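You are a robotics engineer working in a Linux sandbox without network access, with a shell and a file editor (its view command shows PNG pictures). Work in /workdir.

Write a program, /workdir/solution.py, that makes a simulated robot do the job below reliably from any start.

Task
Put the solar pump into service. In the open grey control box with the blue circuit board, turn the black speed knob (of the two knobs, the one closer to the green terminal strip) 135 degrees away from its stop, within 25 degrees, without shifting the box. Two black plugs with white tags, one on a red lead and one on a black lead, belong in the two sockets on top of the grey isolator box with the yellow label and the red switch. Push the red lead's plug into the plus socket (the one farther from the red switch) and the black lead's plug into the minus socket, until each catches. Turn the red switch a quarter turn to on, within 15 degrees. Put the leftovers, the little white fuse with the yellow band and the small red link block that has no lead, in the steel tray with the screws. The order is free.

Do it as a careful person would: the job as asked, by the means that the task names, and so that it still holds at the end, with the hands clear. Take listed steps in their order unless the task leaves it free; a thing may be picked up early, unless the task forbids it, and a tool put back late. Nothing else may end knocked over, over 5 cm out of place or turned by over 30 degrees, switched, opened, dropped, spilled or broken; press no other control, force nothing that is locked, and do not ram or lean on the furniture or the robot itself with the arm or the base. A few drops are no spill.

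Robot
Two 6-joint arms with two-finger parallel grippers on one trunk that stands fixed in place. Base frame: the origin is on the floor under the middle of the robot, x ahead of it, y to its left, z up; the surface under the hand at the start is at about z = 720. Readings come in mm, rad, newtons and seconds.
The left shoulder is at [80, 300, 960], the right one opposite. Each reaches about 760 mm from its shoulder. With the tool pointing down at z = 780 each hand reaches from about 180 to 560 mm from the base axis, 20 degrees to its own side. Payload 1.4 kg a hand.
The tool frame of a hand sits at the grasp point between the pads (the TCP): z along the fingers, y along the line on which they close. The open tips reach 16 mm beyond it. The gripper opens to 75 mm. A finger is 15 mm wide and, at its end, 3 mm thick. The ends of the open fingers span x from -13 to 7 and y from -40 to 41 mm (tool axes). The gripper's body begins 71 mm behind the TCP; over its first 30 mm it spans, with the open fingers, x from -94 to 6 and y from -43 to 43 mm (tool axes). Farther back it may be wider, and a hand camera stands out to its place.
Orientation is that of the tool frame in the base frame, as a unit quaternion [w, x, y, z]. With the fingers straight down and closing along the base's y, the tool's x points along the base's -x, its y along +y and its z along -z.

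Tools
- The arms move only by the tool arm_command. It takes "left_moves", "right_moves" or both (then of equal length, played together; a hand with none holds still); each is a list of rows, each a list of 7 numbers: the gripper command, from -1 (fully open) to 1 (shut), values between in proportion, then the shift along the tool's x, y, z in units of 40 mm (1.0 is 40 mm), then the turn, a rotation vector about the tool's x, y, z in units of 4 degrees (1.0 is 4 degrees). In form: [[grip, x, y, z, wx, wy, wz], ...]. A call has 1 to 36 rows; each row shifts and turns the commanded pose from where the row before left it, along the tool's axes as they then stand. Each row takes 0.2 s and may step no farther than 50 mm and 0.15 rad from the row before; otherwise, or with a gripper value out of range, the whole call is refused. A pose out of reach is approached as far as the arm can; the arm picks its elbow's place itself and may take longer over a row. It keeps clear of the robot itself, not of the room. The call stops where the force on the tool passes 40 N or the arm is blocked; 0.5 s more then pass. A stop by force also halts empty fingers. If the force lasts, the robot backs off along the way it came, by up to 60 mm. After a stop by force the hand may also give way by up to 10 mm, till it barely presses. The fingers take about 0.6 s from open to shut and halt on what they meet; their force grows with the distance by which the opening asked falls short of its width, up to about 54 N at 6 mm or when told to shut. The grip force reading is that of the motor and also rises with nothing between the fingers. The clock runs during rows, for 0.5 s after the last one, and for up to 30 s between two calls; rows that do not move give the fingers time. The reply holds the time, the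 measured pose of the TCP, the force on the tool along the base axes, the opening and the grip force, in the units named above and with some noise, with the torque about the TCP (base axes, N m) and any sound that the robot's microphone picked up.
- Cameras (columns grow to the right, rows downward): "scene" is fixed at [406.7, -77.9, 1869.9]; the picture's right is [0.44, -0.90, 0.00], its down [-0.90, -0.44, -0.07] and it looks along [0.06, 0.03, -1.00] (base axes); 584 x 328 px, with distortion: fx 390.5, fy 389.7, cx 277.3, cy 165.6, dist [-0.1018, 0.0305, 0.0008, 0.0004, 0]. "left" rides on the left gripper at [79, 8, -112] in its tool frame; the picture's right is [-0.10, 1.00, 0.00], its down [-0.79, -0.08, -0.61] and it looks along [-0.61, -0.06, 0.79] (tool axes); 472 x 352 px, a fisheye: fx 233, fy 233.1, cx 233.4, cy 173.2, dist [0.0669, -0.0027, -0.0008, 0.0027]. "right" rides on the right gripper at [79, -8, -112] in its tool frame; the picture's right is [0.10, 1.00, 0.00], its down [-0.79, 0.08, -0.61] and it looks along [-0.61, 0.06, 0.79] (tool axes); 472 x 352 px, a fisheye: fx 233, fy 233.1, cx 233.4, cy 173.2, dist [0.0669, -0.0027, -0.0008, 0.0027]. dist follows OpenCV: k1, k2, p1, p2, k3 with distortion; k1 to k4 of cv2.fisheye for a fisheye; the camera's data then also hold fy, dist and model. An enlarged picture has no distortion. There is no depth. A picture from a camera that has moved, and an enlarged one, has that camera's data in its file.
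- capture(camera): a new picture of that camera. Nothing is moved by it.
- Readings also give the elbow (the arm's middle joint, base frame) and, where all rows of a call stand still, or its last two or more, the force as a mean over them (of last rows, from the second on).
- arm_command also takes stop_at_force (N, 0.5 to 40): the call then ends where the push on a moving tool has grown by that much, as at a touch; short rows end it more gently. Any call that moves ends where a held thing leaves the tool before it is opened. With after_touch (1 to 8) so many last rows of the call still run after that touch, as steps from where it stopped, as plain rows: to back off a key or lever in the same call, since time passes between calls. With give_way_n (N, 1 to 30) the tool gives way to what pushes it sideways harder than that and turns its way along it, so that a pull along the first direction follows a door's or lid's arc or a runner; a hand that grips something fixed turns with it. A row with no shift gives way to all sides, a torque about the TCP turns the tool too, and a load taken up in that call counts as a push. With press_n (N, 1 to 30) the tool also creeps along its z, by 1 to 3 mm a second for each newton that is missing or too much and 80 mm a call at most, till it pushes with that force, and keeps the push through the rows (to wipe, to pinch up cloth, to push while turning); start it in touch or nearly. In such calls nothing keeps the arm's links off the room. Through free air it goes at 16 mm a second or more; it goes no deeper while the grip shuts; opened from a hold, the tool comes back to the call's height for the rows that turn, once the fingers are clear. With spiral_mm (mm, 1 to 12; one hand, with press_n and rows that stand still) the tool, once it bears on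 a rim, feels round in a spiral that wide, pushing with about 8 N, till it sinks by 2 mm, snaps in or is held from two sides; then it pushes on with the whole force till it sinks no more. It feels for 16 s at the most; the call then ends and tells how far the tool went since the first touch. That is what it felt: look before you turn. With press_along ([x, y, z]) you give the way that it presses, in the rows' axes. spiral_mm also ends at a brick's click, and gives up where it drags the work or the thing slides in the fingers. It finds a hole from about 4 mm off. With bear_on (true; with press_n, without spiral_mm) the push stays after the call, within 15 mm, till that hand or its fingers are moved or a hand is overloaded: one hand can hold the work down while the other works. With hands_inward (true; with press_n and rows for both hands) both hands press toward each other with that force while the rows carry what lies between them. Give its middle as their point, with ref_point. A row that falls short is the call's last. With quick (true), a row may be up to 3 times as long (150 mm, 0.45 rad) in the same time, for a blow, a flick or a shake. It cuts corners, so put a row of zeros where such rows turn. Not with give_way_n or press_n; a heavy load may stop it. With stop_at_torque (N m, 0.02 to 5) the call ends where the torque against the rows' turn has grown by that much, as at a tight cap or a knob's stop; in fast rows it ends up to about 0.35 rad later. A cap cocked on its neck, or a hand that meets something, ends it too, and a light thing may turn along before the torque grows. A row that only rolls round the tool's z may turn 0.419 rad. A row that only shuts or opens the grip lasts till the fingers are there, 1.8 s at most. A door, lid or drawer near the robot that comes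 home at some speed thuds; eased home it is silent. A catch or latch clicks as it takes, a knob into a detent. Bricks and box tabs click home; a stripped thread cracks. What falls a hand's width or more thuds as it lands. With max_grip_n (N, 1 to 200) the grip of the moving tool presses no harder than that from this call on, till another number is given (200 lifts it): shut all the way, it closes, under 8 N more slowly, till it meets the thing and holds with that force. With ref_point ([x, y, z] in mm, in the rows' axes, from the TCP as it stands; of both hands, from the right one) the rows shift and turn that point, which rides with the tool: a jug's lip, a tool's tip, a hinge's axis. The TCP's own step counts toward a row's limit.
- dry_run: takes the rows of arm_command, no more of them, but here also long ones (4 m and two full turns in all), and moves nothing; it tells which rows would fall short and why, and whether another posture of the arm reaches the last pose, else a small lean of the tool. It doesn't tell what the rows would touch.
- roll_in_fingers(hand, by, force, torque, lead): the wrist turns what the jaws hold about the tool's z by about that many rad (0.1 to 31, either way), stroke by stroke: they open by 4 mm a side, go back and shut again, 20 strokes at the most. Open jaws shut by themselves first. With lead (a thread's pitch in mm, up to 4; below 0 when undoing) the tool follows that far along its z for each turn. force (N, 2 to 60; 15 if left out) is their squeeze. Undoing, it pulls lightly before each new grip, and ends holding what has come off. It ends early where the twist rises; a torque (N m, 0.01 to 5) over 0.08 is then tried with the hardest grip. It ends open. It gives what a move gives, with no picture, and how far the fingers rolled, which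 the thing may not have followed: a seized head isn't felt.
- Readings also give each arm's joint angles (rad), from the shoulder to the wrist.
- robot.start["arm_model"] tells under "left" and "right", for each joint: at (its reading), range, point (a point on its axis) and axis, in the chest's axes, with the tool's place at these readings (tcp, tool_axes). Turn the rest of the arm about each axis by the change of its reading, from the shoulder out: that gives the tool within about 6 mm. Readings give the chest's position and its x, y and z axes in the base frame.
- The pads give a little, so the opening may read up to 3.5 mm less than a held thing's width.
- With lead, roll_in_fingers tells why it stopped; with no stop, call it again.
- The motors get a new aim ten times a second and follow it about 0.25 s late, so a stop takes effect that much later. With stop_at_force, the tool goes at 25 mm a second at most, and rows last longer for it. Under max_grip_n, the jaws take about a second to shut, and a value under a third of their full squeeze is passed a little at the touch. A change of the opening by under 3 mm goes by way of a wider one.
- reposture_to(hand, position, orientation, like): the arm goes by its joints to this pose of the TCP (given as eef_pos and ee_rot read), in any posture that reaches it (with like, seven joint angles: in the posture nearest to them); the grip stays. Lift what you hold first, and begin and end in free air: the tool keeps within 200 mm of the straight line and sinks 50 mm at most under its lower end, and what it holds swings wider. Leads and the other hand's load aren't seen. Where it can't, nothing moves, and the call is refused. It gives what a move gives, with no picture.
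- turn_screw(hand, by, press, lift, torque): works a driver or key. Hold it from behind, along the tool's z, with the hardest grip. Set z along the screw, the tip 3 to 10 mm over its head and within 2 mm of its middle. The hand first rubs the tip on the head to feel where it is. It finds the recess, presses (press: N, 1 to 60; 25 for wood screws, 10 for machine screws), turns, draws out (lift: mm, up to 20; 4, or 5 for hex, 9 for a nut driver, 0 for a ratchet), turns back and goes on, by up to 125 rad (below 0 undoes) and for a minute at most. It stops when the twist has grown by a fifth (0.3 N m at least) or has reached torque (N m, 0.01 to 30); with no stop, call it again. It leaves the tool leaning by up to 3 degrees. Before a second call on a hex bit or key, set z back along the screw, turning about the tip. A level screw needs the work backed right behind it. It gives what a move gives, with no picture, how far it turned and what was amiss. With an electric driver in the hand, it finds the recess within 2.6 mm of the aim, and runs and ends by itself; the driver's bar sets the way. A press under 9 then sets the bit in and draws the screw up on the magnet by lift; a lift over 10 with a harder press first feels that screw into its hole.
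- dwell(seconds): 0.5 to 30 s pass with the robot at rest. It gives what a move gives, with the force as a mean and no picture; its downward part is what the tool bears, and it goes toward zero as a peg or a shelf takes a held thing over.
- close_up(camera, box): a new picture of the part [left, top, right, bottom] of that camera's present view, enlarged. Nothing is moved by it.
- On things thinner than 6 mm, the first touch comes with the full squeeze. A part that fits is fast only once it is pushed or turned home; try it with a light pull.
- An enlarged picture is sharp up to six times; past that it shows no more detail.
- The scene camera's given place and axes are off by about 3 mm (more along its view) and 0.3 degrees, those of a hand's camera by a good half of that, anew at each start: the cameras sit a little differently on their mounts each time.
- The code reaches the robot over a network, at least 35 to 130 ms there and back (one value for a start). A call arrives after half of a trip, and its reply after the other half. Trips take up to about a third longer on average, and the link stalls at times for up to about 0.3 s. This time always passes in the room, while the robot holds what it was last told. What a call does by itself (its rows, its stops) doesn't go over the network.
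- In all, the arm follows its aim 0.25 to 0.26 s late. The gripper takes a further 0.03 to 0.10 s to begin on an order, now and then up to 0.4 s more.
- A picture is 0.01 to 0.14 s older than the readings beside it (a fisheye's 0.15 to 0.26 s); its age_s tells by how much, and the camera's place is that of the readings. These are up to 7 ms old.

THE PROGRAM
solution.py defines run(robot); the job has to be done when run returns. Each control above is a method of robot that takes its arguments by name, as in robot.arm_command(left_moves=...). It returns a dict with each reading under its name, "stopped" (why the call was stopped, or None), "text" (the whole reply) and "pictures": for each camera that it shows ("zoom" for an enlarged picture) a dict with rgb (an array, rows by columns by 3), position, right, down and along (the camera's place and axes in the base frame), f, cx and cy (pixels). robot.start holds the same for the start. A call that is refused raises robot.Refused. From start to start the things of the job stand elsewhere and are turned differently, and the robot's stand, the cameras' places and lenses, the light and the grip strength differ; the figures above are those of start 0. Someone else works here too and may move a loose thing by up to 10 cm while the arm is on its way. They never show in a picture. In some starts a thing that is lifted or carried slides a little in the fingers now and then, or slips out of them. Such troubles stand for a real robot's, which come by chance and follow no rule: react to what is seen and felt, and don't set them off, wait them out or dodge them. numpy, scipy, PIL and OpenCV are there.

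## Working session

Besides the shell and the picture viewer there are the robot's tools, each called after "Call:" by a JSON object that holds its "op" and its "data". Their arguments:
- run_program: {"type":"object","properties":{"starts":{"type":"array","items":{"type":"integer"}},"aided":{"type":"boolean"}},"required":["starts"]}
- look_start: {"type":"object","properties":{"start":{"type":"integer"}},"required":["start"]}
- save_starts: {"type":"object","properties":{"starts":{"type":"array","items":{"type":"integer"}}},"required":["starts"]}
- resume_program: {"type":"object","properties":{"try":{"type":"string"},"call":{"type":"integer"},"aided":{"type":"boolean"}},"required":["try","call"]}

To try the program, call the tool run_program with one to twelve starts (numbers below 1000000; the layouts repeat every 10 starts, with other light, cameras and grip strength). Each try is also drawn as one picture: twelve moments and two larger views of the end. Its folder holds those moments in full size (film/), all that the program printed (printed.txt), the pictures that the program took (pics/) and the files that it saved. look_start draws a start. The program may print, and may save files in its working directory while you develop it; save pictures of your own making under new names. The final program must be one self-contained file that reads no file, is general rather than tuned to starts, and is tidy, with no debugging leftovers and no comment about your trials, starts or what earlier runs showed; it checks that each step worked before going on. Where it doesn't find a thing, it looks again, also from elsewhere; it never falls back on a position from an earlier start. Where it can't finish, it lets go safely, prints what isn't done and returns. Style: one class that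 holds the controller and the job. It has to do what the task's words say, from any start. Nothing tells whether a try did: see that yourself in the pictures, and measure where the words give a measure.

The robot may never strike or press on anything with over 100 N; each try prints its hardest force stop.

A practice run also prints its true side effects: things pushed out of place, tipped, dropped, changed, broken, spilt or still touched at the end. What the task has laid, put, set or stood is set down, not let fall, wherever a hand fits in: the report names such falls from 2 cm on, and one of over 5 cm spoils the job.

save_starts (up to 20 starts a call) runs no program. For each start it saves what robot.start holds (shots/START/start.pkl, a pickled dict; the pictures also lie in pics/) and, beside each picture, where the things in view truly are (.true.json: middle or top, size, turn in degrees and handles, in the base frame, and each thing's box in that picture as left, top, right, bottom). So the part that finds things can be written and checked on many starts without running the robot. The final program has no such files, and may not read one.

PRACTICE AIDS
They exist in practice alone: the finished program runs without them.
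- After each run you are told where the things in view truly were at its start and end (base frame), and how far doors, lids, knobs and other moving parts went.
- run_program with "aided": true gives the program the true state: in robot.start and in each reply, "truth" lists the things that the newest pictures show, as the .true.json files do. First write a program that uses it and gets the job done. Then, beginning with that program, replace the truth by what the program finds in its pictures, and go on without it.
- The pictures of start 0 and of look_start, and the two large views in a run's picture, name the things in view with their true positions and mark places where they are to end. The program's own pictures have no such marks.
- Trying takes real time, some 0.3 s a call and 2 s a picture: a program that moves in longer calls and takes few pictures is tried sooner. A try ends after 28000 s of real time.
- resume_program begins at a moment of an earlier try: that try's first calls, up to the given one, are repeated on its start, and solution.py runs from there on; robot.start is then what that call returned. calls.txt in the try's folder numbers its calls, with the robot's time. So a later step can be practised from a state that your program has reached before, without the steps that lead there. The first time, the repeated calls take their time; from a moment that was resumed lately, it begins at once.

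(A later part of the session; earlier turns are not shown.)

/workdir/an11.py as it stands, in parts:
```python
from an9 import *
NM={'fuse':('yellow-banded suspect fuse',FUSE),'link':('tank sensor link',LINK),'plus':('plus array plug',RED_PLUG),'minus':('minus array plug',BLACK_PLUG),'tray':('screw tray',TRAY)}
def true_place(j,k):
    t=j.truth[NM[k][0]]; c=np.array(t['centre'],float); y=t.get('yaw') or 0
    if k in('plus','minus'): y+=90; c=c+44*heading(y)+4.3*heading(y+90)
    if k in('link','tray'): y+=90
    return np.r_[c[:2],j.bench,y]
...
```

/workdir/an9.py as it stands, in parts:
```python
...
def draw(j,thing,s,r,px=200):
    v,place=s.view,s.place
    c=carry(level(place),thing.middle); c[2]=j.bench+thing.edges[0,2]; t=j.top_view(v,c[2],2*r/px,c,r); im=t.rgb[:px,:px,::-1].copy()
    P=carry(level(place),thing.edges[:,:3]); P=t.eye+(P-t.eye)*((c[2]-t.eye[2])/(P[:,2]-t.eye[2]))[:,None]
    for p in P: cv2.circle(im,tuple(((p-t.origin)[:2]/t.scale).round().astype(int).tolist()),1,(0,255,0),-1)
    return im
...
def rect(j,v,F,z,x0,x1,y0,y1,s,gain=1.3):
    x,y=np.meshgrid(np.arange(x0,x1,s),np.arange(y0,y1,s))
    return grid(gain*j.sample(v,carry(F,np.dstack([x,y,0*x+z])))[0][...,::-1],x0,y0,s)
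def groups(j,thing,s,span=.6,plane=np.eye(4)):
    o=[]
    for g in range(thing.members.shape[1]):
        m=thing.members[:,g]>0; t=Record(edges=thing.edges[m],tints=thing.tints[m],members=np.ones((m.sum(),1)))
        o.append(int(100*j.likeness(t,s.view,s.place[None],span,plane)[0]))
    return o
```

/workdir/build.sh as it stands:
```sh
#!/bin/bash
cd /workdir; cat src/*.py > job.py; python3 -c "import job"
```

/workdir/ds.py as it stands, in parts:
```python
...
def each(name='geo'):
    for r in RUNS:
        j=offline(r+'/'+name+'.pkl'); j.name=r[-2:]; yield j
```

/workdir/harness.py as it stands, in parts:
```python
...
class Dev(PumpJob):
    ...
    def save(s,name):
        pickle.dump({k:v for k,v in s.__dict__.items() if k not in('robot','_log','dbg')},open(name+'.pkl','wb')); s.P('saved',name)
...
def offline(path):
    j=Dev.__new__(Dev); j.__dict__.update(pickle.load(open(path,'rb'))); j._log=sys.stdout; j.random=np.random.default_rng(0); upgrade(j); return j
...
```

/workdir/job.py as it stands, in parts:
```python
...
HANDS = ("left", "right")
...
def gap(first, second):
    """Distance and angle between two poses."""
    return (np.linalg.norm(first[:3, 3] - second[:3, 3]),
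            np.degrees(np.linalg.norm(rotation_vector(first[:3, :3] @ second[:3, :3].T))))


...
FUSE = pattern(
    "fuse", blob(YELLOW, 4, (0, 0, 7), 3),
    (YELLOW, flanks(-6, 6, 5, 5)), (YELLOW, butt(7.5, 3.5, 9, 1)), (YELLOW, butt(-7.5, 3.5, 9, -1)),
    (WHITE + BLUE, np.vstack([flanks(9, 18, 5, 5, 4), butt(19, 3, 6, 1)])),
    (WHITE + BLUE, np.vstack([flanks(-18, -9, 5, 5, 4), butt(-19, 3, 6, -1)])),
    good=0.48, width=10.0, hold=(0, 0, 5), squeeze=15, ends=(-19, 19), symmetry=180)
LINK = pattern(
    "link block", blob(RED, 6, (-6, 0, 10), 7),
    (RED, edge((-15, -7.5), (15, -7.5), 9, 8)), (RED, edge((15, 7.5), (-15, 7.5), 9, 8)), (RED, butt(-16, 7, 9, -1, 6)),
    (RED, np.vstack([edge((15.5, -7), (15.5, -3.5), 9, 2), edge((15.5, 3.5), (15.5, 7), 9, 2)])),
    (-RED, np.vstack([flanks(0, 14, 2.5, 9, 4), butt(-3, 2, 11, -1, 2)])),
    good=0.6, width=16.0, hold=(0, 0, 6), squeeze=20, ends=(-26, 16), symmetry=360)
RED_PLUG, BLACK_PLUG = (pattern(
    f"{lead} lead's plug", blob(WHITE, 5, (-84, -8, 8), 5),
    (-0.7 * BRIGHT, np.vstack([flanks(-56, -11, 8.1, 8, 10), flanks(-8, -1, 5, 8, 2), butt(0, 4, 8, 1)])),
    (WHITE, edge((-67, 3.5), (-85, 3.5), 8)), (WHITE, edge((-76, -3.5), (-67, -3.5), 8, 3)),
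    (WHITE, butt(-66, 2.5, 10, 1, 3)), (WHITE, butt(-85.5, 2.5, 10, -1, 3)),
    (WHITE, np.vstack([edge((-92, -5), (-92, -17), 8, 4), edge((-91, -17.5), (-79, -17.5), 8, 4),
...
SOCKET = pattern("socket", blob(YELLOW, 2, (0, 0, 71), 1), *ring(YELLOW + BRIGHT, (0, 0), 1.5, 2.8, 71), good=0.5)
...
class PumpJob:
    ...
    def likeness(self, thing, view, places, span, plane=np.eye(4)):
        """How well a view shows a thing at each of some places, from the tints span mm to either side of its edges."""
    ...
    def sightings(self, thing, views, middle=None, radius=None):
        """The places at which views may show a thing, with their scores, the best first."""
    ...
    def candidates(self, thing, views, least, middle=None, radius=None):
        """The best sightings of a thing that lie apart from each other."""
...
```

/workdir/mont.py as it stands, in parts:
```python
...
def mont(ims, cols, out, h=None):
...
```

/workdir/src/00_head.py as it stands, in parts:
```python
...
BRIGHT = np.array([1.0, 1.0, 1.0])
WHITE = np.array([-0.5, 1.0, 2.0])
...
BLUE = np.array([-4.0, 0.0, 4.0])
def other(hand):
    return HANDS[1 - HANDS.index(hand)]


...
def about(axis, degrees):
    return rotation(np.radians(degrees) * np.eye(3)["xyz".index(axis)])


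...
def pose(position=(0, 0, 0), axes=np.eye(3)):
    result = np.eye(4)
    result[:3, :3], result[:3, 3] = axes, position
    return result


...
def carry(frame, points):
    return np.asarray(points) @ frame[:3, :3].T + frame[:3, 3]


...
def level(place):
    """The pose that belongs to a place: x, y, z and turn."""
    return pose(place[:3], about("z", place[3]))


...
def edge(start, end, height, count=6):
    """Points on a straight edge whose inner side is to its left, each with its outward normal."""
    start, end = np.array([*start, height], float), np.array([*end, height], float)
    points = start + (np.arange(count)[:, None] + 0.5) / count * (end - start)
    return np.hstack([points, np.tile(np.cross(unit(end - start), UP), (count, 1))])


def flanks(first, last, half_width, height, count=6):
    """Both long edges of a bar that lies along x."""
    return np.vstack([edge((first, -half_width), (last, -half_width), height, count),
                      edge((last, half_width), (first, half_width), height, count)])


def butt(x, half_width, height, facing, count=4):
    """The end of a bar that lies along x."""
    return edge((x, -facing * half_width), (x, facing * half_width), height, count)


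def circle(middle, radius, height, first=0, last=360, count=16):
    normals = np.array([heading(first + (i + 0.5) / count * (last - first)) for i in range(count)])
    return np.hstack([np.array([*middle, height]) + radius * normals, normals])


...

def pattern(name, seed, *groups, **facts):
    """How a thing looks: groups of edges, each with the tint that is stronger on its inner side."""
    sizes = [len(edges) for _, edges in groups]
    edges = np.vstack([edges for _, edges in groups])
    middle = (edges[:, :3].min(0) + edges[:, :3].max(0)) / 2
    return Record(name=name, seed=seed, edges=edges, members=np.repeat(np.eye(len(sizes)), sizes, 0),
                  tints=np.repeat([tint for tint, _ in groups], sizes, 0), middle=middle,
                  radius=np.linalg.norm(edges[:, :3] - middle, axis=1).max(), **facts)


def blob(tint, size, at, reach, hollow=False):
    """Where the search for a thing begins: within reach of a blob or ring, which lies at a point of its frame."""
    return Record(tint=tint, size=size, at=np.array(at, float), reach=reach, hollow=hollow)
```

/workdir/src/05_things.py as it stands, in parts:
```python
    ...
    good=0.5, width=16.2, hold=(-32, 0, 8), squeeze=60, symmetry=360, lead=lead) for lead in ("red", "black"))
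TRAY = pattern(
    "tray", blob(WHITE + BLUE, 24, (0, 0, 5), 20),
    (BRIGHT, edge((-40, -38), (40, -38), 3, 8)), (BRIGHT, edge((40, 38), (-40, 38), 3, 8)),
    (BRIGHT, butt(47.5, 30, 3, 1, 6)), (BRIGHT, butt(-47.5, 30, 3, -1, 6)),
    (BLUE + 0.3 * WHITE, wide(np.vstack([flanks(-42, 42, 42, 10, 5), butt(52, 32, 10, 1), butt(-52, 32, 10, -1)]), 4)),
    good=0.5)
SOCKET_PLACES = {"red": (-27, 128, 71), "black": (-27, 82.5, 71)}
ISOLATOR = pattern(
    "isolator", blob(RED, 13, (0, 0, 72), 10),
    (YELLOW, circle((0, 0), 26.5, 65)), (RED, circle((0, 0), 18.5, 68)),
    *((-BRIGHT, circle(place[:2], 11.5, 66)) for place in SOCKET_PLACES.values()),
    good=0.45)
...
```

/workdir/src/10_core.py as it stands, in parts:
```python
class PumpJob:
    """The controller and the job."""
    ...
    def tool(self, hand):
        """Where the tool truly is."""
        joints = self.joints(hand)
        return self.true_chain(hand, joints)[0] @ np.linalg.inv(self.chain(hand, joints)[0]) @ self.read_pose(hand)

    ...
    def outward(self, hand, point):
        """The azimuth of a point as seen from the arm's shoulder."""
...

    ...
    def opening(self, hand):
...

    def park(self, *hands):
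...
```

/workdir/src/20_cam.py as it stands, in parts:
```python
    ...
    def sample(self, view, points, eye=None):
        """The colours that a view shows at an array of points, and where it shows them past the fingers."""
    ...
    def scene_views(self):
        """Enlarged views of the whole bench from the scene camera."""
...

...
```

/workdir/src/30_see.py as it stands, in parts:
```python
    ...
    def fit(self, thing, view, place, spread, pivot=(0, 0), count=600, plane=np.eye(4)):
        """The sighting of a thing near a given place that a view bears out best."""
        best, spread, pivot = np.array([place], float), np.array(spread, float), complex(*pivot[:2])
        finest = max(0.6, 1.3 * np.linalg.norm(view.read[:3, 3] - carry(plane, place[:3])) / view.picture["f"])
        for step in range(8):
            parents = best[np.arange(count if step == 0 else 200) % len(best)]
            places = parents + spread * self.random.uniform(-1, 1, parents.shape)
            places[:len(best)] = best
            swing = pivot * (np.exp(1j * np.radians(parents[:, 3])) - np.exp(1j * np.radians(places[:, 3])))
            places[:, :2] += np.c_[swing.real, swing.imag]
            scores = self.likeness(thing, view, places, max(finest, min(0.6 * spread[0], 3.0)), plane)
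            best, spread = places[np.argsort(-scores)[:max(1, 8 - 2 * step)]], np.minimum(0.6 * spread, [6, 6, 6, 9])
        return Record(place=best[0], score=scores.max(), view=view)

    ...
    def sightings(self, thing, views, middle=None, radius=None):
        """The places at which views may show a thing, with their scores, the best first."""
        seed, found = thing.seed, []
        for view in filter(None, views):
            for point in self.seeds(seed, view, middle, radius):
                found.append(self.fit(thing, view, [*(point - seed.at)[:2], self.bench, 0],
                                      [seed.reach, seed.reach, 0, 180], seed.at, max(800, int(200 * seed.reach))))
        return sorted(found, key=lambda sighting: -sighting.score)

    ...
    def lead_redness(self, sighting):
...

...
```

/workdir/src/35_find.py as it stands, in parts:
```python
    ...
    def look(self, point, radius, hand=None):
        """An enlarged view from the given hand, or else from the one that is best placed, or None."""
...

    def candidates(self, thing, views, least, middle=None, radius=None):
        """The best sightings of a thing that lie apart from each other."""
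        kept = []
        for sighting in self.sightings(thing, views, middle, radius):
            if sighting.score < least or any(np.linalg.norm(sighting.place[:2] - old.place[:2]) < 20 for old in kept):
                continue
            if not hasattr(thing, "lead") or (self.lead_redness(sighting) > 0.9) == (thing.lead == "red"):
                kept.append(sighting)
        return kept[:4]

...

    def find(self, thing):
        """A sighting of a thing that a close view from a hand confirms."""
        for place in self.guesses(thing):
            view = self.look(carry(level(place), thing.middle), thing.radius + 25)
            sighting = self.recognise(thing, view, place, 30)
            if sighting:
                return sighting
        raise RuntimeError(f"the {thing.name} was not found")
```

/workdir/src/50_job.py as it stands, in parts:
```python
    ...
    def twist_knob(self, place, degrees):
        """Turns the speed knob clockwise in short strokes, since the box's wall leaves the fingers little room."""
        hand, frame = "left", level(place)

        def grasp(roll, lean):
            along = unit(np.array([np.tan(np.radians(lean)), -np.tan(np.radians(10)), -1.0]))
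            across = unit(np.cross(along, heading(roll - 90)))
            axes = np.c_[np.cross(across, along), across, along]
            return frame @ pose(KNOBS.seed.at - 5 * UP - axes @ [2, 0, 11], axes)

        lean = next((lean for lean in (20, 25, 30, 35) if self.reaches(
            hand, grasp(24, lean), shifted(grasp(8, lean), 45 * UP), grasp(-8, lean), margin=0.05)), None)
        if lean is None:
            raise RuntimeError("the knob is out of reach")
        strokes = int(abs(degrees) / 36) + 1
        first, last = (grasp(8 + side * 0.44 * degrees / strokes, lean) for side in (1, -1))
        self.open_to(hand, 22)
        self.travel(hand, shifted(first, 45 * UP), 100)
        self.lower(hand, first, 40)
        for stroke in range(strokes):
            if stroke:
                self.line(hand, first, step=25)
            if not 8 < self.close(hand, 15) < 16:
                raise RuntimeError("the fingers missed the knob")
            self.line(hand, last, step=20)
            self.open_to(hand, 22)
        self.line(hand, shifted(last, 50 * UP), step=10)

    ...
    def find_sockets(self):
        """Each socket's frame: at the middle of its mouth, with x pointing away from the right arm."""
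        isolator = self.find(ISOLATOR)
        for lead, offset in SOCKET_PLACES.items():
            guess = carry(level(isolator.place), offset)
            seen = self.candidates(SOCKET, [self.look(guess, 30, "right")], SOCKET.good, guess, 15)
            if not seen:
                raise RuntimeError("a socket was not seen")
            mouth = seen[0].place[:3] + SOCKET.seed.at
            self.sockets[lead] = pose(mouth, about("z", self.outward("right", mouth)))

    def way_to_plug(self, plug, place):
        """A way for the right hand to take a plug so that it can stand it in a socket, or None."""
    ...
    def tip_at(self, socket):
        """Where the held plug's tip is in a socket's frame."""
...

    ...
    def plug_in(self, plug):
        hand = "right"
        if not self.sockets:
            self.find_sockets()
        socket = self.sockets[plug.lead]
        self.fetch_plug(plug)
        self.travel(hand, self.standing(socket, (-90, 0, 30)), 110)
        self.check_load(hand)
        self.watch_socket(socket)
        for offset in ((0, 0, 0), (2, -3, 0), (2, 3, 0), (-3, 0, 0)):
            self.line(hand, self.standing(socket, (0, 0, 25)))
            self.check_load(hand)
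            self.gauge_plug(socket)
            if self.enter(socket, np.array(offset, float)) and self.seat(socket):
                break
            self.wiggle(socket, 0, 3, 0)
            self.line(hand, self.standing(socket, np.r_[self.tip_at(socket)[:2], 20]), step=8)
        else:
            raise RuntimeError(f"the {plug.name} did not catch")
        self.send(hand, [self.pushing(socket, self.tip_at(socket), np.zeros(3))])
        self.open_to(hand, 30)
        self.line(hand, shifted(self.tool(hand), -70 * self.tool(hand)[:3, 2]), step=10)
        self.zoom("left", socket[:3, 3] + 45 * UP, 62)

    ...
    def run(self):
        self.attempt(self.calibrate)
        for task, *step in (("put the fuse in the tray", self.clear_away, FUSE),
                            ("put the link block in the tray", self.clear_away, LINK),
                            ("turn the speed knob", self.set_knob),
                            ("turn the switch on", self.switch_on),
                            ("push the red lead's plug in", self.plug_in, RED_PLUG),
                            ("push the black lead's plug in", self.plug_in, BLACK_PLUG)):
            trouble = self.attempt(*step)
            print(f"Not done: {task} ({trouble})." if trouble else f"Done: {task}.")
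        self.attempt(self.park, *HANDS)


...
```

```bash
cd /workdir && cat > an12.py <<'E'
from an11 import *
ims=[]
for j in each():
    tp=true_place(j,'tray'); v=j.shots['tray'][0]; s=j.fit(TRAY,v,tp,[10,10,0,5],count=2000); S=j.sightings(TRAY,[v],tp[:3],50)
    print(j.name,round(s.score,2),groups(j,TRAY,s,.7),s.place-tp,round(S[0].score,2),S[0].place-s.place)
    im=rect(j,v,level(s.place),16,-70,70,-60,60,.5,1.1)
    P=carry(level(s.place),TRAY.edges[:,:3]); e=j.eye(v)[:3,3]; P=e+(P-e)*((j.bench+16-e[2])/(P[:,2]-e[2]))[:,None]; P=carry(np.linalg.inv(level(s.place)),P)
    for p in P: cv2.circle(im,(int((p[0]+70)*2),int((p[1]+60)*2)),1,(0,0,255),-1)
    ims.append(im)
mont(ims,5,'v/a.png')
E
python3 an12.py
```

```text
10 0.4 [52, 78, 53, 49, 31] [ 4.3  0.3  0.  -0.4] 0.16 [  46.1   -0.6    0.  -426. ]
12 0.3 [35, 86, 61, 37, 30] [-1.6  1.8  0.  -0.9] 0.3 [  -0.     0.1    0.  -180. ]
13 0.15 [56, -4, 50, 24, 36] [ 5.4 10.7  0.   0.9] 0.13 [ 56.7  27.5   0.  -61.8]
14 0.26 [48, 23, 42, 40, 24] [1.6 1.3 0.  1.1] 0.31 [  -0.2    0.5    0.  -177.7]
15 0.41 [30, 66, 49, 56, 45] [-2.8 -2.1  0.   0.5] 0.4 [  -0.9    0.2    0.  -180.5]
16 0.56 [74, 73, 60, 81, 55] [-7.  -2.6  0.   0.2] 0.56 [  -0.    -0.     0.  -180.1]
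17 0.41 [53, 69, 78, 30, 39] [ 5.5 -0.8  0.  -0.9] 0.18 [  63.    -1.2    0.  -170.3]
18 0.37 [72, 62, 86, 17, 43] [ 4.   2.2  0.  -0.6] 0.37 [   0.2    0.     0.  -180.1]
19 0.44 [55, 83, 73, 39, 43] [-5.4 -2.1  0.  -0.2] 0.45 [  0.    0.2   0.  180.2]
```

View /workdir/v/a.png

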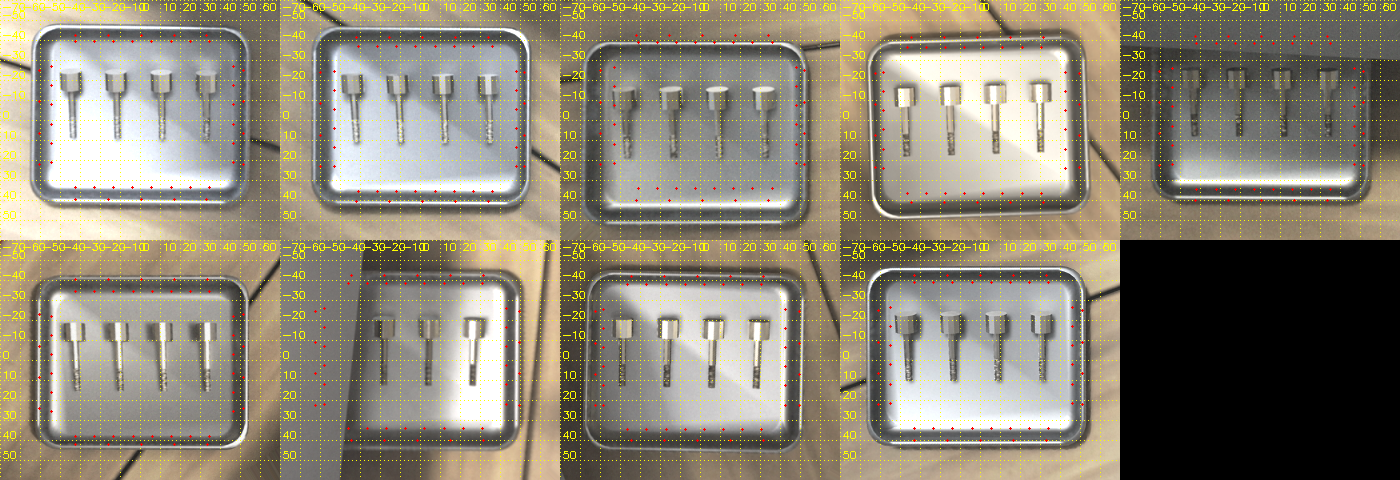

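```bash
cd /workdir && python3 - <<'E'
s=open('src/05_things.py').read()
a=s.index('TRAY = '); b=s.index('SOCKET_PLACES')
s=s[:a]+'''TRAY = pattern(
    "tray", blob(BLUE + 0.3 * WHITE, 24, (0, 0, 5), 24),
    *((1.5 * BLUE, side) for side in (edge((-44, -45), (44, -45), 15, 10), edge((44, 45), (-44, 45), 15, 10),
                                      butt(55, 34, 15, 1, 8), butt(-55, 34, 15, -1, 8))),
    (BRIGHT, flanks(-40, 40, 38.5, 3, 8)), (BRIGHT, np.vstack([butt(48, 30, 3, 1, 6), butt(-48, 30, 3, -1, 6)])),
    good=0.45, span=2.0)
'''+s[b:]
open('src/05_things.py','w').write(s)
h=open('src/00_head.py').read()
h=h.replace('def pattern(name, seed, *groups, **facts):','def pattern(name, seed, *groups, span=0.6, **facts):').replace("Record(name=name, seed=seed, edges","Record(name=name, seed=seed, span=span, edges")
open('src/00_head.py','w').write(h)
h=open('src/30_see.py').read()
h=h.replace("finest = max(0.6,","finest = max(thing.span,")
open('src/30_see.py','w').write(h)
E
./build.sh; sed -i 's/groups(j,TRAY,s,.7)/groups(j,TRAY,s,2.)/' an12.py; python3 an12.py; cat > an13.py <<'E'
from an11 import *
NM['switch']=('isolator switch',ISOLATOR)
for j in each():
    o=[]
    for k in sys.argv[1].split(','):
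        t0=time.time(); S=j.candidates(NM[k][1],j.views,.3); tp=true_place(j,k)
        o.append(k+' '+' '.join(f"{s.view.camera[0]}{s.score*100:.0f}{'*' if np.linalg.norm((s.place-tp)[:2])<20 else ''}" for s in S)+f' {time.time()-t0:.0f}s |')
    print(j.name,*o,flush=True)
E
python3 an13.py tray
```

```text
10 0.81 [81, 82, 82, 83, 83, 80] [2.8 1.2 0.  0.4] 0.81 [  -0.1   -0.1    0.  -180. ]
12 0.84 [85, 80, 88, 87, 88, 86] [-3.4  2.6  0.  -0.7] 0.84 [   0.5    0.6    0.  -359.1]
13 0.25 [14, 9, 83, 61, 38, 50] [ 3.2 13.8  0.   0.3] 0.28 [61.7  8.1  0.  -0.7]
14 0.85 [85, 84, 88, 83, 92, 87] [-0.5  3.4  0.  -0.5] 0.85 [   0.2    0.     0.  -179.9]
15 0.59 [30, 83, 78, 80, 95, 73] [-6.3 -1.8  0.   1.4] 0.59 [  -0.1    0.6    0.  -180.6]
16 0.81 [82, 81, 84, 78, 91, 82] [-8.  -2.7  0.   0.5] 0.81 [   0.1    0.     0.  -180. ]
17 0.59 [69, 80, 84, 30, 85, 91] [ 2.2 -0.5  0.  -0.7] 0.3 [  65.6   -1.2    0.  -170.9]
18 0.65 [83, 74, 85, 45, 92, 71] [1.7 2.  0.  0.6] 0.64 [  -0.2    0.2    0.  -179.7]
19 0.85 [84, 86, 84, 84, 89, 91] [-7.4 -1.2  0.  -1.2] 0.85 [ -0.1   0.2   0.  180.2]
10 tray s69* s42 l37 r36 20s |
12 tray s79* l37 s37 l36 20s |
13 tray s80* s40 l39 s38 19s |
14 tray s85* s44 s39 r36 20s |
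15 tray s59* s45 s44 l37 21s |
16 tray r68* l34 r33 r33 20s |
17 tray s55* s47 s43 l42 21s |
18 tray s75* s40 s37 s36 20s |
19 tray s83* s41 s40 l40 20s |
```

```bash
cd /workdir && python3 - <<'E'
s=open('src/35_find.py').read()
a=s.index('    def candidates('); b=s.index('    def find(')
s=s[:a]+'''    def shortlist(self, thing, sightings, least):
        """The best sightings of a thing that lie apart from each other."""
        kept = []
        for sighting in sorted(sightings, key=lambda sighting: -sighting.score):
            if sighting.score < least or any(np.linalg.norm(sighting.place[:2] - old.place[:2]) < 20 for old in kept):
                continue
            if not hasattr(thing, "lead") or (self.lead_redness(sighting) > 0.9) == (thing.lead == "red"):
                kept.append(sighting)
        return kept[:4]

    def recognise(self, thing, view, place, reach):
        """The sighting of a thing within reach of a place in a close view, or None."""
        if view is None:
            return None
        place = np.r_[place[:2], self.bench, place[3]]
        seen = self.sightings(thing, [view], carry(level(place), thing.seed.at), reach + thing.seed.reach)
        seen = self.shortlist(thing, seen + [self.fit(thing, view, place, [8, 8, 0, 10], thing.middle, 2000)], thing.good)
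        if not seen:
            return None
        self.places[thing.name] = seen[0].place
        return seen[0]

    def searches(self, thing):
        """Views in which to look for a thing, from ever wider searches."""
        last = self.places.get(thing.name)
        yield self.views if last is None else [self.look(carry(level(last), thing.middle), 170)]
        self.park(*HANDS)
        yield self.scene_views()
        points = [np.array([x, y, self.bench]) for x in (260, 430, 600) for y in (-340, -170, 0, 170, 340)]
        for point in sorted(points, key=lambda point: 0 if last is None else np.linalg.norm(point - last[:3])):
            yield [self.look(point, 140)]

    def guesses(self, thing):
        if thing.name in self.places:
            yield self.places[thing.name]
        for views in self.searches(thing):
            for sighting in self.shortlist(thing, self.sightings(thing, views), 0.85 * thing.good):
                yield sighting.place

'''+s[b:]
open('src/35_find.py','w').write(s)
s=open('src/30_see.py').read()
s=s.replace('"""The places at which views may show a thing, with their scores, the best first."""','"""The places at which views may show a thing, with their scores."""').replace("return sorted(found, key=lambda sighting: -sighting.score)","return found")
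open('src/30_see.py','w').write(s)
s=open('src/50_job.py').read()
s=s.replace('''            guess = carry(level(isolator.place), offset)
            seen = self.candidates(SOCKET, [self.look(guess, 30, "right")], SOCKET.good, guess, 15)
            if not seen:
                raise RuntimeError("a socket was not seen")
            mouth = seen[0].place[:3] + SOCKET.seed.at
            self.sockets[lead] = pose(mouth, about("z", self.outward("right", mouth)))
''','''            guess = carry(level(isolator.place), offset)
            sighting = self.recognise(SOCKET, self.look(guess, 30, "right"), np.r_[guess, 0], 15)
            if not sighting:
                raise RuntimeError("a socket was not seen")
            mouth = sighting.place[:3] + SOCKET.seed.at
            sockets[lead] = pose(mouth, about("z", self.outward("right", mouth)))
        return sockets
''').replace("        isolator = self.find(ISOLATOR)\n        for lead","        isolator, sockets = self.find(ISOLATOR), {}\n        for lead").replace('''        if not self.sockets:
            self.find_sockets()
''','''        self.sockets = self.sockets or self.find_sockets()
''')
open('src/50_job.py','w').write(s)
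E
./build.sh
cat > devjob.py <<'E'
from harness import *
NAMES={'fuse':'yellow-banded suspect fuse','link block':'tank sensor link',"red lead's plug":'plus array plug',"black lead's plug":'minus array plug','tray':'screw tray','knobs':'speed knob','isolator':'isolator switch'}
class Job(Dev):
    def tr(s,n):
        t=s.truth.get(NAMES.get(n,n))
        return t and ' '.join(f"{k[0]}={t[k]}" for k in ('centre','yaw','tilt','now') if k in t).replace('.0','')
    def recognise(s,thing,view,place,reach):
        r=PumpJob.recognise(s,thing,view,place,reach)
        s.P('see',thing.name,view and view.camera[0],(f'{r.score:.2f} {r.place[[0,1,3]]}' if r else f'NONE near {place[:2]}'),'|',s.tr(thing.name))
        s.__dict__.setdefault('seen',[]).append((thing.name,view,place,r,s.ncalls)); return r
    def pick(s,thing,place,way):
        s.P('pick',thing.name,way.hand,np.round(way.hold[:3,2],2).tolist(),way.skew); PumpJob.pick(s,thing,place,way); s.P('picked w',s.opening(way.hand))
    def put_down(s,hand,place):
        s.P('put',hand,place); PumpJob.put_down(s,hand,place)
    def lower(s,hand,goal,*a):
        n=s.ncalls; PumpJob.lower(s,hand,goal,*a); s.P('lowered',s.ncalls-n,'err',s.tool(hand)[:3,3]-goal[:3,3],round(gap(s.tool(hand),goal)[1],1))
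    def pointer_angle(s,x):
        a=PumpJob.pointer_angle(s,x); s.P('pointer',a); return a
    def switch_angle(s,x):
        a=PumpJob.switch_angle(s,x); s.P('switch',round(a)); return a
    def wiggle(s,socket,*a):
        PumpJob.wiggle(s,socket,*a); s.P('wiggle',a,s.tip_at(socket),'w',s.opening('right'))
    def settle(s,hand,goal,*a):
        PumpJob.settle(s,hand,goal,*a)
    def attempt(s,step,*a,tries=4):
        def f(*a):
            try: step(*a)
            except Exception as e: s.P('TROUBLE',step.__name__,repr(e)); raise
        if step==s.let_go: return PumpJob.attempt(s,step,*a,tries=tries)
        t0=time.time(); r=PumpJob.attempt(s,f,*a,tries=getattr(s,'tries',tries))
        s.P('==',step.__name__,getattr(a[0],'name','') if a else '',r or 'ok',f"{time.time()-t0:.0f}s t={s.reading['t']:.0f}")
        if getattr(s,'saving',True) and step.__name__!='park': s.save(f'c{s.ncalls}')
        return r
    def do(s,names):
        S={'cal':(s.calibrate,),'fuse':(s.clear_away,FUSE),'link':(s.clear_away,LINK),'knob':(s.set_knob,),'switch':(s.switch_on,),'red':(s.plug_in,RED_PLUG),'black':(s.plug_in,BLACK_PLUG),'park':(s.park,*HANDS)}
        try:
            for n in names.split(): s.attempt(*S[n])
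        except Exception: s.P(traceback.format_exc()); s.save('crash')
E
cat > solution.py <<'E'
import sys; sys.path.insert(0,'/workdir')
from devjob import *
def run(robot):
    j=Job(robot,'/workdir/runs/019_start10/cal.pkl',60); j.tries=2
    j.do('fuse link knob switch park')
E
df -h /workdir | tail -1; ls -la runs/019_start10/*.pkl
```

```text
/dev/vda        252G  3.0G   79G   4% /
-rw-r--r-- 1 agent agent 24471716 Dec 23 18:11 runs/019_start10/cal.pkl
-rw-r--r-- 1 agent agent 35242837 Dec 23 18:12 runs/019_start10/geo.pkl
```

Call:
{"op": "resume_program", "data": {"try": "019_start10", "call": 60, "aided": true}}

```text
start 10: the program ran to its end; ended at 925 s after 584 calls; force stops 0; side effects: none; picture: runs/020_start10/film.png
truly, at the start (base frame, mm): plus array plug middle [419.0, -21.0, 729.0], turned 0.0 degrees; array isolator box middle [680.0, -230.0, 780.0], turned -90.0 degrees; minus array plug middle [451.0, 220.0, 729.0], turned 171.0 degrees; isolator switch middle [665.0, -278.0, 794.0], turned to 0.0 degrees (shut 0.0, open 90.0); yellow-banded suspect fuse middle [216.0, 2.0, 725.0], turned -177.0 degrees; screw tray middle [274.0, -308.0, 728.0], turned 163.0 degrees; tank sensor link middle [214.0, -30.0, 727.0], turned -90.0 degrees; knurled cover screw middle [281.0, -273.0, 728.0], turned -148.0 degrees; knurled cover screw middle [274.0, -295.0, 728.0], turned -148.0 degrees; knurled cover screw middle [268.0, -317.0, 728.0], turned -148.0 degrees; knurled cover screw middle [261.0, -339.0, 728.0], turned -148.0 degrees; battery gland nut middle [509.0, 366.0, 767.0], turned to 0.0 degrees (shut 0.0, open 180.0); solar gland nut middle [502.0, 342.0, 767.0], turned to 0.0 degrees (shut 0.0, open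 180.0); pump gland nut middle [492.0, 307.0, 767.0], turned to 0.0 degrees (shut 0.0, open 180.0); black array lead middle [417.0, 582.0, 723.0]; red array lead middle [440.0, -293.0, 723.0]
truly, at the end (base frame, mm): speed knob middle [592.0, 239.0, 773.0], turned to 19.8 degrees (shut 0.0, open 270.0); plus array plug middle [419.0, -21.0, 729.0], turned 0.0 degrees; array isolator box middle [680.0, -230.0, 780.0], turned -90.0 degrees; minus array plug middle [451.0, 220.0, 729.0], turned 171.0 degrees; isolator switch middle [665.0, -278.0, 794.0], turned to 0.0 degrees (shut 0.0, open 90.0); yellow-banded suspect fuse middle [296.0, -343.0, 729.0], turned -109.0 degrees; screw tray middle [278.0, -310.0, 728.0], turned 163.0 degrees; tank sensor link middle [214.0, -30.0, 727.0], turned -90.0 degrees; knurled cover screw middle [264.0, -340.0, 729.0], turned -108.0 degrees; knurled cover screw middle [270.0, -318.0, 729.0], turned -108.0 degrees; knurled cover screw middle [278.0, -297.0, 728.0], turned -149.0 degrees; knurled cover screw middle [284.0, -274.0, 729.0], turned -108.0 degrees; black array lead middle [417.0, 582.0, 723.0]; mode switch middle [505.0, 385.0, 778.0], turned to 0.0 degrees (shut -25.0, open 25.0); W fork lug middle [448.0, 655.0, 724.0], turned -33.0 degrees; battery gland nut middle [509.0, 366.0, 767.0], turned to 0.0 degrees (shut 0.0, open 180.0)
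truly, parts that move: isolator switch turns from 0 (shut) to 90 (open) degrees: 0 at the start, 0 to 0 on the way, 0 at the end; battery gland nut turns from 0 (shut) to 180 (open) degrees: 0 at the start, 0 to 0 on the way, 0 at the end; solar gland nut turns from 0 (shut) to 180 (open) degrees: 0 at the start, 0 to 0 on the way, 0 at the end; pump gland nut turns from 0 (shut) to 180 (open) degrees: 0 at the start, 0 to 0 on the way, 0 at the end; sensor gland nut turns from 0 (shut) to 180 (open) degrees: 0 at the start, 0 to 0 on the way, 0 at the end; tank test switch turns from -20 (shut) to 20 (open) degrees: -20 at the start, -20 to -20 on the way, -20 at the end; speed knob turns from 0 (shut) to 270 (open) degrees: 0 at the start, 0 to 20.1 on the way, 19.8 at the end; mode switch turns from -25 (shut) to 25 (open) degrees: 0 at the start, 0 to 0 on the way, 0 at the end
```

```bash
cd /workdir; grep -v "NONE near" runs/020_start10/log.txt | cut -c1-190 | head -90; grep -c "NONE near" runs/020_start10/log.txt
```

```text
64 see tray r 0.82 [ 275.1 -305.9 -107.8] | c=[274, -308, 728] y=163 t=0
68 see fuse r 0.64 [213.5   5.5   2.1] | c=[216, 2, 725] y=-177 t=0
68 pick fuse right [-0.5, 0.0, -0.87] 0
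73 see fuse r 0.59 [215.8   4.5   4.2] | c=[216, 2, 725] y=-177 t=0
78 lowered 4 err [1.7 2.3 2.4] 0.5
80 picked w 9.5
84 see tray r 0.81 [ 275.  -306.8 -108.2] | c=[274, -308, 728] y=163 t=0
84 put right [ 296.2 -340.1  725.5   71.8]
88 lowered 3 err [2.3 1.4 0.8] 0.5
95 see tray r 0.81 [ 279.6 -308.2 -106.2] | c=[278, -310, 728] y=163 t=0
172 TROUBLE clear_away RuntimeError('the fuse was not found')
177 see tray r 0.81 [ 279.9 -308.  -106.4] | c=[278, -310, 728] y=163 t=0
247 TROUBLE clear_away RuntimeError('the fuse was not found')
248 == clear_away fuse the fuse was not found 345s t=326
248 saved c248
252 see tray r 0.82 [ 280.1 -307.9   74.4] | c=[278, -310, 728] y=163 t=0
347 TROUBLE clear_away RuntimeError('the link block was not found')
352 see tray r 0.82 [ 280.1 -308.3   74.1] | c=[278, -310, 728] y=163 t=0
445 TROUBLE clear_away RuntimeError('the link block was not found')
446 == clear_away link block the link block was not found 318s t=600
446 saved c446
450 see knobs l 0.88 [594.7 241.2 -10.5] | c=[592, 239, 773] n=0
450 pointer 158
458 lowered 6 err [ 2.1 -0.1 15.7] 1.6
459 TROUBLE set_knob RuntimeError('the fingers missed the knob')
466 see knobs l 0.87 [594.8 241.3  -9.4] | c=[592, 239, 773] n=12.8
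466 pointer 140
473 lowered 5 err [ 1.8  0.1 15.1] 1.1
474 TROUBLE set_knob RuntimeError('the fingers missed the knob')
476 == set_knob  the fingers missed the knob 102s t=675
476 saved c476
559 TROUBLE switch_on RuntimeError('the isolator was not found')
642 TROUBLE switch_on RuntimeError('the isolator was not found')
643 == switch_on  the isolator was not found 306s t=922
643 saved c643
644 == park  ok 2s t=925
21
```

```bash
cd /workdir && grep "NONE near" runs/020_start10/log.txt | cut -c1-100 | head -24; cat > seen.py <<'E'
from an11 import *
TH={t.name:t for t in (FUSE,LINK,RED_PLUG,BLACK_PLUG,TRAY,ISOLATOR,KNOBS,SOCKET)}
def load(p):
    return offline(p if p.endswith('.pkl') else max(glob.glob(p+'/*.pkl'),key=os.path.getmtime))
if __name__=='__main__':
    j=load(sys.argv[1]); want=[int(c) for c in sys.argv[2].split(',')]; ims=[]
    for n,v,pl,r,c in j.seen:
        if c in want and v:
            th=TH[n]; pl=np.r_[pl[:2],j.bench,pl[3]]
            s=r or max(j.sightings(th,[v],carry(level(pl),th.seed.at),35)+[j.fit(th,v,pl,[8,8,0,10],th.middle,2000)],key=lambda s:s.score)
            print(c,n,round(s.score,2),s.place,groups(j,th,s,th.span),v.truth.get('x'))
            ims+=[cv2.resize(v.picture['rgb'][...,::-1],(250,250)),draw(j,th,s,th.radius+12,250)]
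    mont(ims,min(6,len(ims)),'v/a.png')
E
python3 seen.py runs/020_start10 $(grep "NONE near" runs/020_start10/log.txt | awk '{print $1}' | sed -n '1p;7p;8p;15p;16p' | paste -sd,),450
```

```text
99 see fuse r NONE near [ 296.2 -340.1] | c=[296, -343, 729] y=-109 t=27
132 see fuse r NONE near [ 616.5 -157.3] | c=[296, -343, 729] y=-109 t=27
181 see fuse r NONE near [ 296.2 -340.1] | c=[296, -343, 729] y=-109 t=27
256 see link block r NONE near [214.3 -31.4] | c=[214, -30, 727] y=-90 t=90
261 see link block r NONE near [414.9 -83.2] | c=[214, -30, 727] y=-90 t=90
279 see link block r NONE near [214.  -31.2] | c=[214, -30, 727] y=-90 t=90
291 see link block r NONE near [212.1 -30.5] | c=[214, -30, 727] y=-90 t=90
299 see link block r NONE near [213.7 -28.2] | c=[214, -30, 727] y=-90 t=90
356 see link block r NONE near [214.3 -31.4] | c=[214, -30, 727] y=-90 t=90
361 see link block r NONE near [414.9 -83.9] | c=[214, -30, 727] y=-90 t=90
379 see link block r NONE near [214.  -31.2] | c=[214, -30, 727] y=-90 t=90
390 see link block r NONE near [212.1 -30.4] | c=[214, -30, 727] y=-90 t=90
398 see link block r NONE near [213.3 -29.1] | c=[214, -30, 727] y=-90 t=90
481 see isolator r NONE near [ 663.9 -275.9] | c=[665, -278, 794] n=0
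497 see isolator r NONE near [ 667.1 -276. ] | c=[665, -278, 794] n=0
542 see isolator r NONE near [ 672.9 -274.8] | c=[665, -278, 794] n=0
548 see isolator r NONE near [ 670.8 -274.9] | c=[665, -278, 794] n=0
564 see isolator r NONE near [ 664.1 -275.8] | c=[665, -278, 794] n=0
580 see isolator r NONE near [ 667. -276.] | c=[665, -278, 794] n=0
625 see isolator r NONE near [ 673.9 -275.5] | c=[665, -278, 794] n=0
631 see isolator r NONE near [ 669.5 -274.8] | c=[665, -278, 794] n=0
99 fuse 0.28 [ 298.  -340.8  719.5  -61.5] [25, 54, 35, 39, 22] None
291 link block 0.47 [214.3 -28.6 719.5  -0.1] [89, 76, 65, 19, 68] None
299 link block 0.49 [215.  -29.4 719.5  -3.7] [77, 74, 78, 28, 52] None
450 knobs 0.88 [594.7 241.2 719.5 -10.5] [94, 95, 93, 93, 81] None
497 isolator 0.41 [ 671.  -274.6  719.5    2.7] [32, 32, 35, 25] None
542 isolator 0.43 [ 672.3 -275.4  719.5    2.5] [34, 34, 34, 28] None
```

View /workdir/v/a.png

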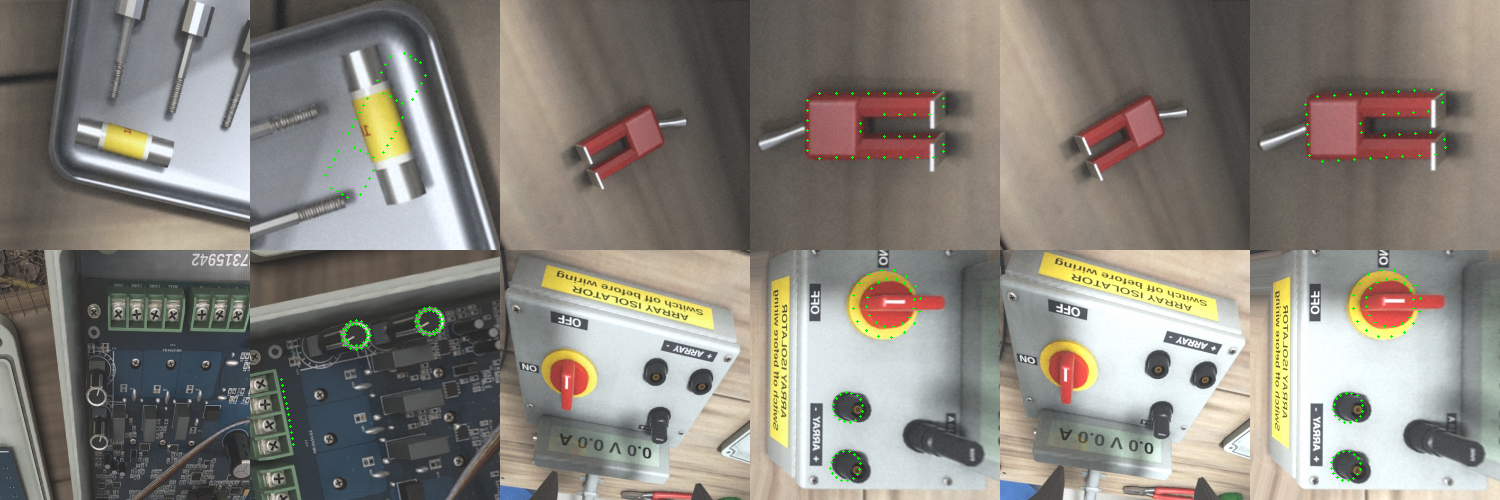

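```bash
cd /workdir && cat > an14.py <<'E'
from seen import *
j=load('runs/020_start10')
V=[(j,v,np.r_[pl[:2],j.bench,0]) for n,v,pl,r,c in j.seen if n=='isolator' and v and c in (481,497,542)]
V+=[(j,v,np.r_[666,-276,j.bench,0]) for v in j.views if v.camera=='scene' and j.sample(v,np.array([[[666,-276,790.],[640,-150,790]]]))[1].all()]
print(len(V))
def make(p):
    return pattern('i',ISOLATOR.seed,(YELLOW,circle((0,0),p[0],p[1])),(RED,circle((0,0),p[2],p[3])),(-BRIGHT,circle((p[4],p[5]),p[7],p[8])),(-BRIGHT,circle((p[4],p[6]),p[7],p[8])),span=1.2)
p=np.array([26.5,65,18.5,68,-27,82.5,128,11.5,66])
for it in range(3):
    S=[j.fit(make(p),v,pl,[8,8,0,3],count=1500) for j,v,pl in V]
    f=lambda p: np.mean([j.likeness(make(p),s.view,s.place[None],1.2)[0] for s in S])
    for rep in range(3):
      for i in range(len(p)):
        c=[p+d*np.eye(len(p))[i] for d in (0,-.5,.5,-1,1,-2,2,-4,4)]; p=c[int(np.argmax([f(x) for x in c]))]
    print(p,[round(s.score,2) for s in S],round(f(p),2),[s.place[[0,1,3]] for s in S[:4]])
print([groups(j,make(p),s,1.2) for s in S])
E
python3 an14.py
```

```text
3
[ 26.   63.5  18.   68.  -27.   81.  125.5  12.5  66.5] [np.float64(0.49), np.float64(0.49), np.float64(0.52)] 0.58 [array([ 670.7, -274.7,    2.6]), array([ 671.2, -274.6,    1.2]), array([ 672.4, -275.5,    1. ])]
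[ 26.5  63.5  18.   68.  -27.   80.5 126.   12.5  67. ] [np.float64(0.62), np.float64(0.63), np.float64(0.62)] 0.63 [array([ 671. , -274.2,    1.3]), array([ 671. , -274.1,    1.7]), array([ 672.4, -275. ,    1.3])]
[ 26.5  63.5  18.   68.  -27.   80.5 125.5  12.5  67. ] [np.float64(0.63), np.float64(0.64), np.float64(0.63)] 0.64 [array([ 671.2, -274. ,    1.5]), array([ 671.2, -274.1,    1.7]), array([ 672.3, -275. ,    1.3])]
[[63, 59, 77, 79], [65, 57, 78, 82], [64, 56, 81, 84]]
```

```bash
cd /workdir && cat > an14.py <<'E'
from seen import *
Y=pattern('y',None,(YELLOW,circle((0,0),26.3,64,count=32)),span=1.2)
M=pattern('m',None,(WHITE, flanks(-19,-8, 1.1, 84)), (WHITE, butt(-6, 0.5, 84, 1)))
for j in each():
    if j.name in ('13','16'): continue
    p=np.r_[j.T('isolator switch')[:2],j.bench,0]; o=[]
    sv=[v for v in j.views if v.camera=='scene' and j.sample(v,np.array([[p[:3]+[0,0,64]+d for d in ([20,-25,0],[-20,-25,0],[-27,135,0])]]))[1].all()]
    for v1,v2 in ([(sv[0],sv[0])] if sv else [])+[(j.shots['switch'][k],j.shots['sockets'][k]) for k in (0,2)]:
        if not v1: continue
        y=j.fit(Y,v1,p,[12,12,0,0],count=1500); m=j.fit(M,v1,y.place,[6,4,0,0],count=2000)
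        s=[max(j.sightings(SOCKET,[v2],y.place[:3]+SOCKET_PLACES[k],10),key=lambda s:s.score) for k in ('black','red')]
        e=y.place[:3]+64*UP-j.eye(v1)[:3,3]
        o.append(f"{v1.camera[0]} sl{e[0]/-e[2]:.2f} y{(y.place-p)[:2]} m{(m.place-y.place)[:2]} {(s[0].place-y.place)[:2]}{(s[1].place-y.place)[:2]}")
    print(j.name,*o,sep='\n   ')
E
python3 an14.py
```

```text
10
   r sl0.97 y[4.3 5. ] m[ 3.7 -2.6] [-28.1  79. ][-28.6 124.9]
   r sl1.92 y[-0.7  6.5] m[1.3 1.7] [-19.6  75.5][-16.6 124.1]
12
   r sl0.91 y[-7.  -0.1] m[ 3.7 -1.6] [-23.6  78.6][-23.4 123.8]
   r sl1.90 y[-8.7  3.3] m[-3.  -2.3] [-23.9  78.6][-24.1 123.7]
14
   r sl1.14 y[-1.3  1.6] m[ 4.8 -2.9] [-24.   79.3][-23.7 125.1]
   r sl1.90 y[-3.6  4.7] m[-5.2 -4. ] [-23.1  78.1][-22.7 123.9]
15
   s sl0.60 y[-6.3  0.1] m[ 1.5 -0.9] [-25.   79.4][-25.4 125.6]
   r sl1.08 y[-5.  -2.7] m[ 3.9 -3.2] [-24.9  78.9][-25.  124.8]
   r sl1.84 y[-8.3  1.1] m[-5.9 -3.3] [-25.8  78.4][-26.1 123.7]
17
   s sl0.47 y[1.2 1.9] m[ 0.  -3.3] [-25.1  78.7][-25. 125.]
   r sl0.96 y[ 4.1 -0.2] m[ 3.4 -2.3] [-24.7  80.3][-24.7 126.7]
   r sl1.96 y[2.3 0.7] m[-2.5 -3.5] [-23.7  79.6][-23.7 126.1]
18
   s sl0.54 y[1.8 5.9] m[ 0.5 -1. ] [-25.6  79.1][-26.1 125.5]
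   r sl1.30 y[3.1 5. ] m[ 6.4 -2.1] [-24.6  79.3][-24.9 125.2]
   r sl1.96 y[-3.5 11.1] m[-4.1 -1.9] [-24.8  77.5][-25.3 122.3]
19
   s sl0.44 y[-8.1  0.2] m[ 0.2 -1.8] [-24.8  79.4][-24.8 125.6]
   r sl0.92 y[-3.5 -2.8] m[ 2.9 -2.3] [-24.1  80.9][-23.8 127.7]
   r sl1.86 y[-10.7   1.3] m[-4.3 -3. ] [-24.1  78.9][-24.2 124.7]
```

```bash
cd /workdir && cat > an14.py <<'E'
from seen import *
Y=pattern('y',None,(YELLOW,circle((0,0),26.3,64,count=32)),span=1.2)
ims=[]
for j in each():
    if j.name not in ('17','19'): continue
    p=np.r_[j.T('isolator switch')[:2],j.bench,0]
    sv=[v for v in j.views if v.camera=='scene' and j.sample(v,np.array([[p[:3]+[0,0,64]+d for d in ([20,-25,0],[-20,-25,0],[-27,135,0])]]))[1].all()]
    for v in (sv[0],j.shots['switch'][0],j.shots['switch'][1],j.shots['switch'][2]):
        y=j.fit(Y,v,p,[12,12,0,0],count=1500); e=y.place[:3]+64*UP-j.eye(v)[:3,3]; print(e[:2]/-e[2]*10)
        ims.append(rect(j,v,level(y.place),86,-35,35,-30,30,.2,1.))
mont(ims,4,'v/a.png')
E
python3 an14.py
```

```text
[ 4.7 -3.8]
[ 9.6 -2.6]
[15.3  3.6]
[ 19.6 -10.3]
[ 4.4 -2.4]
[ 9.2 -2.9]
[14.5  3.2]
[ 18.6 -10.4]
```

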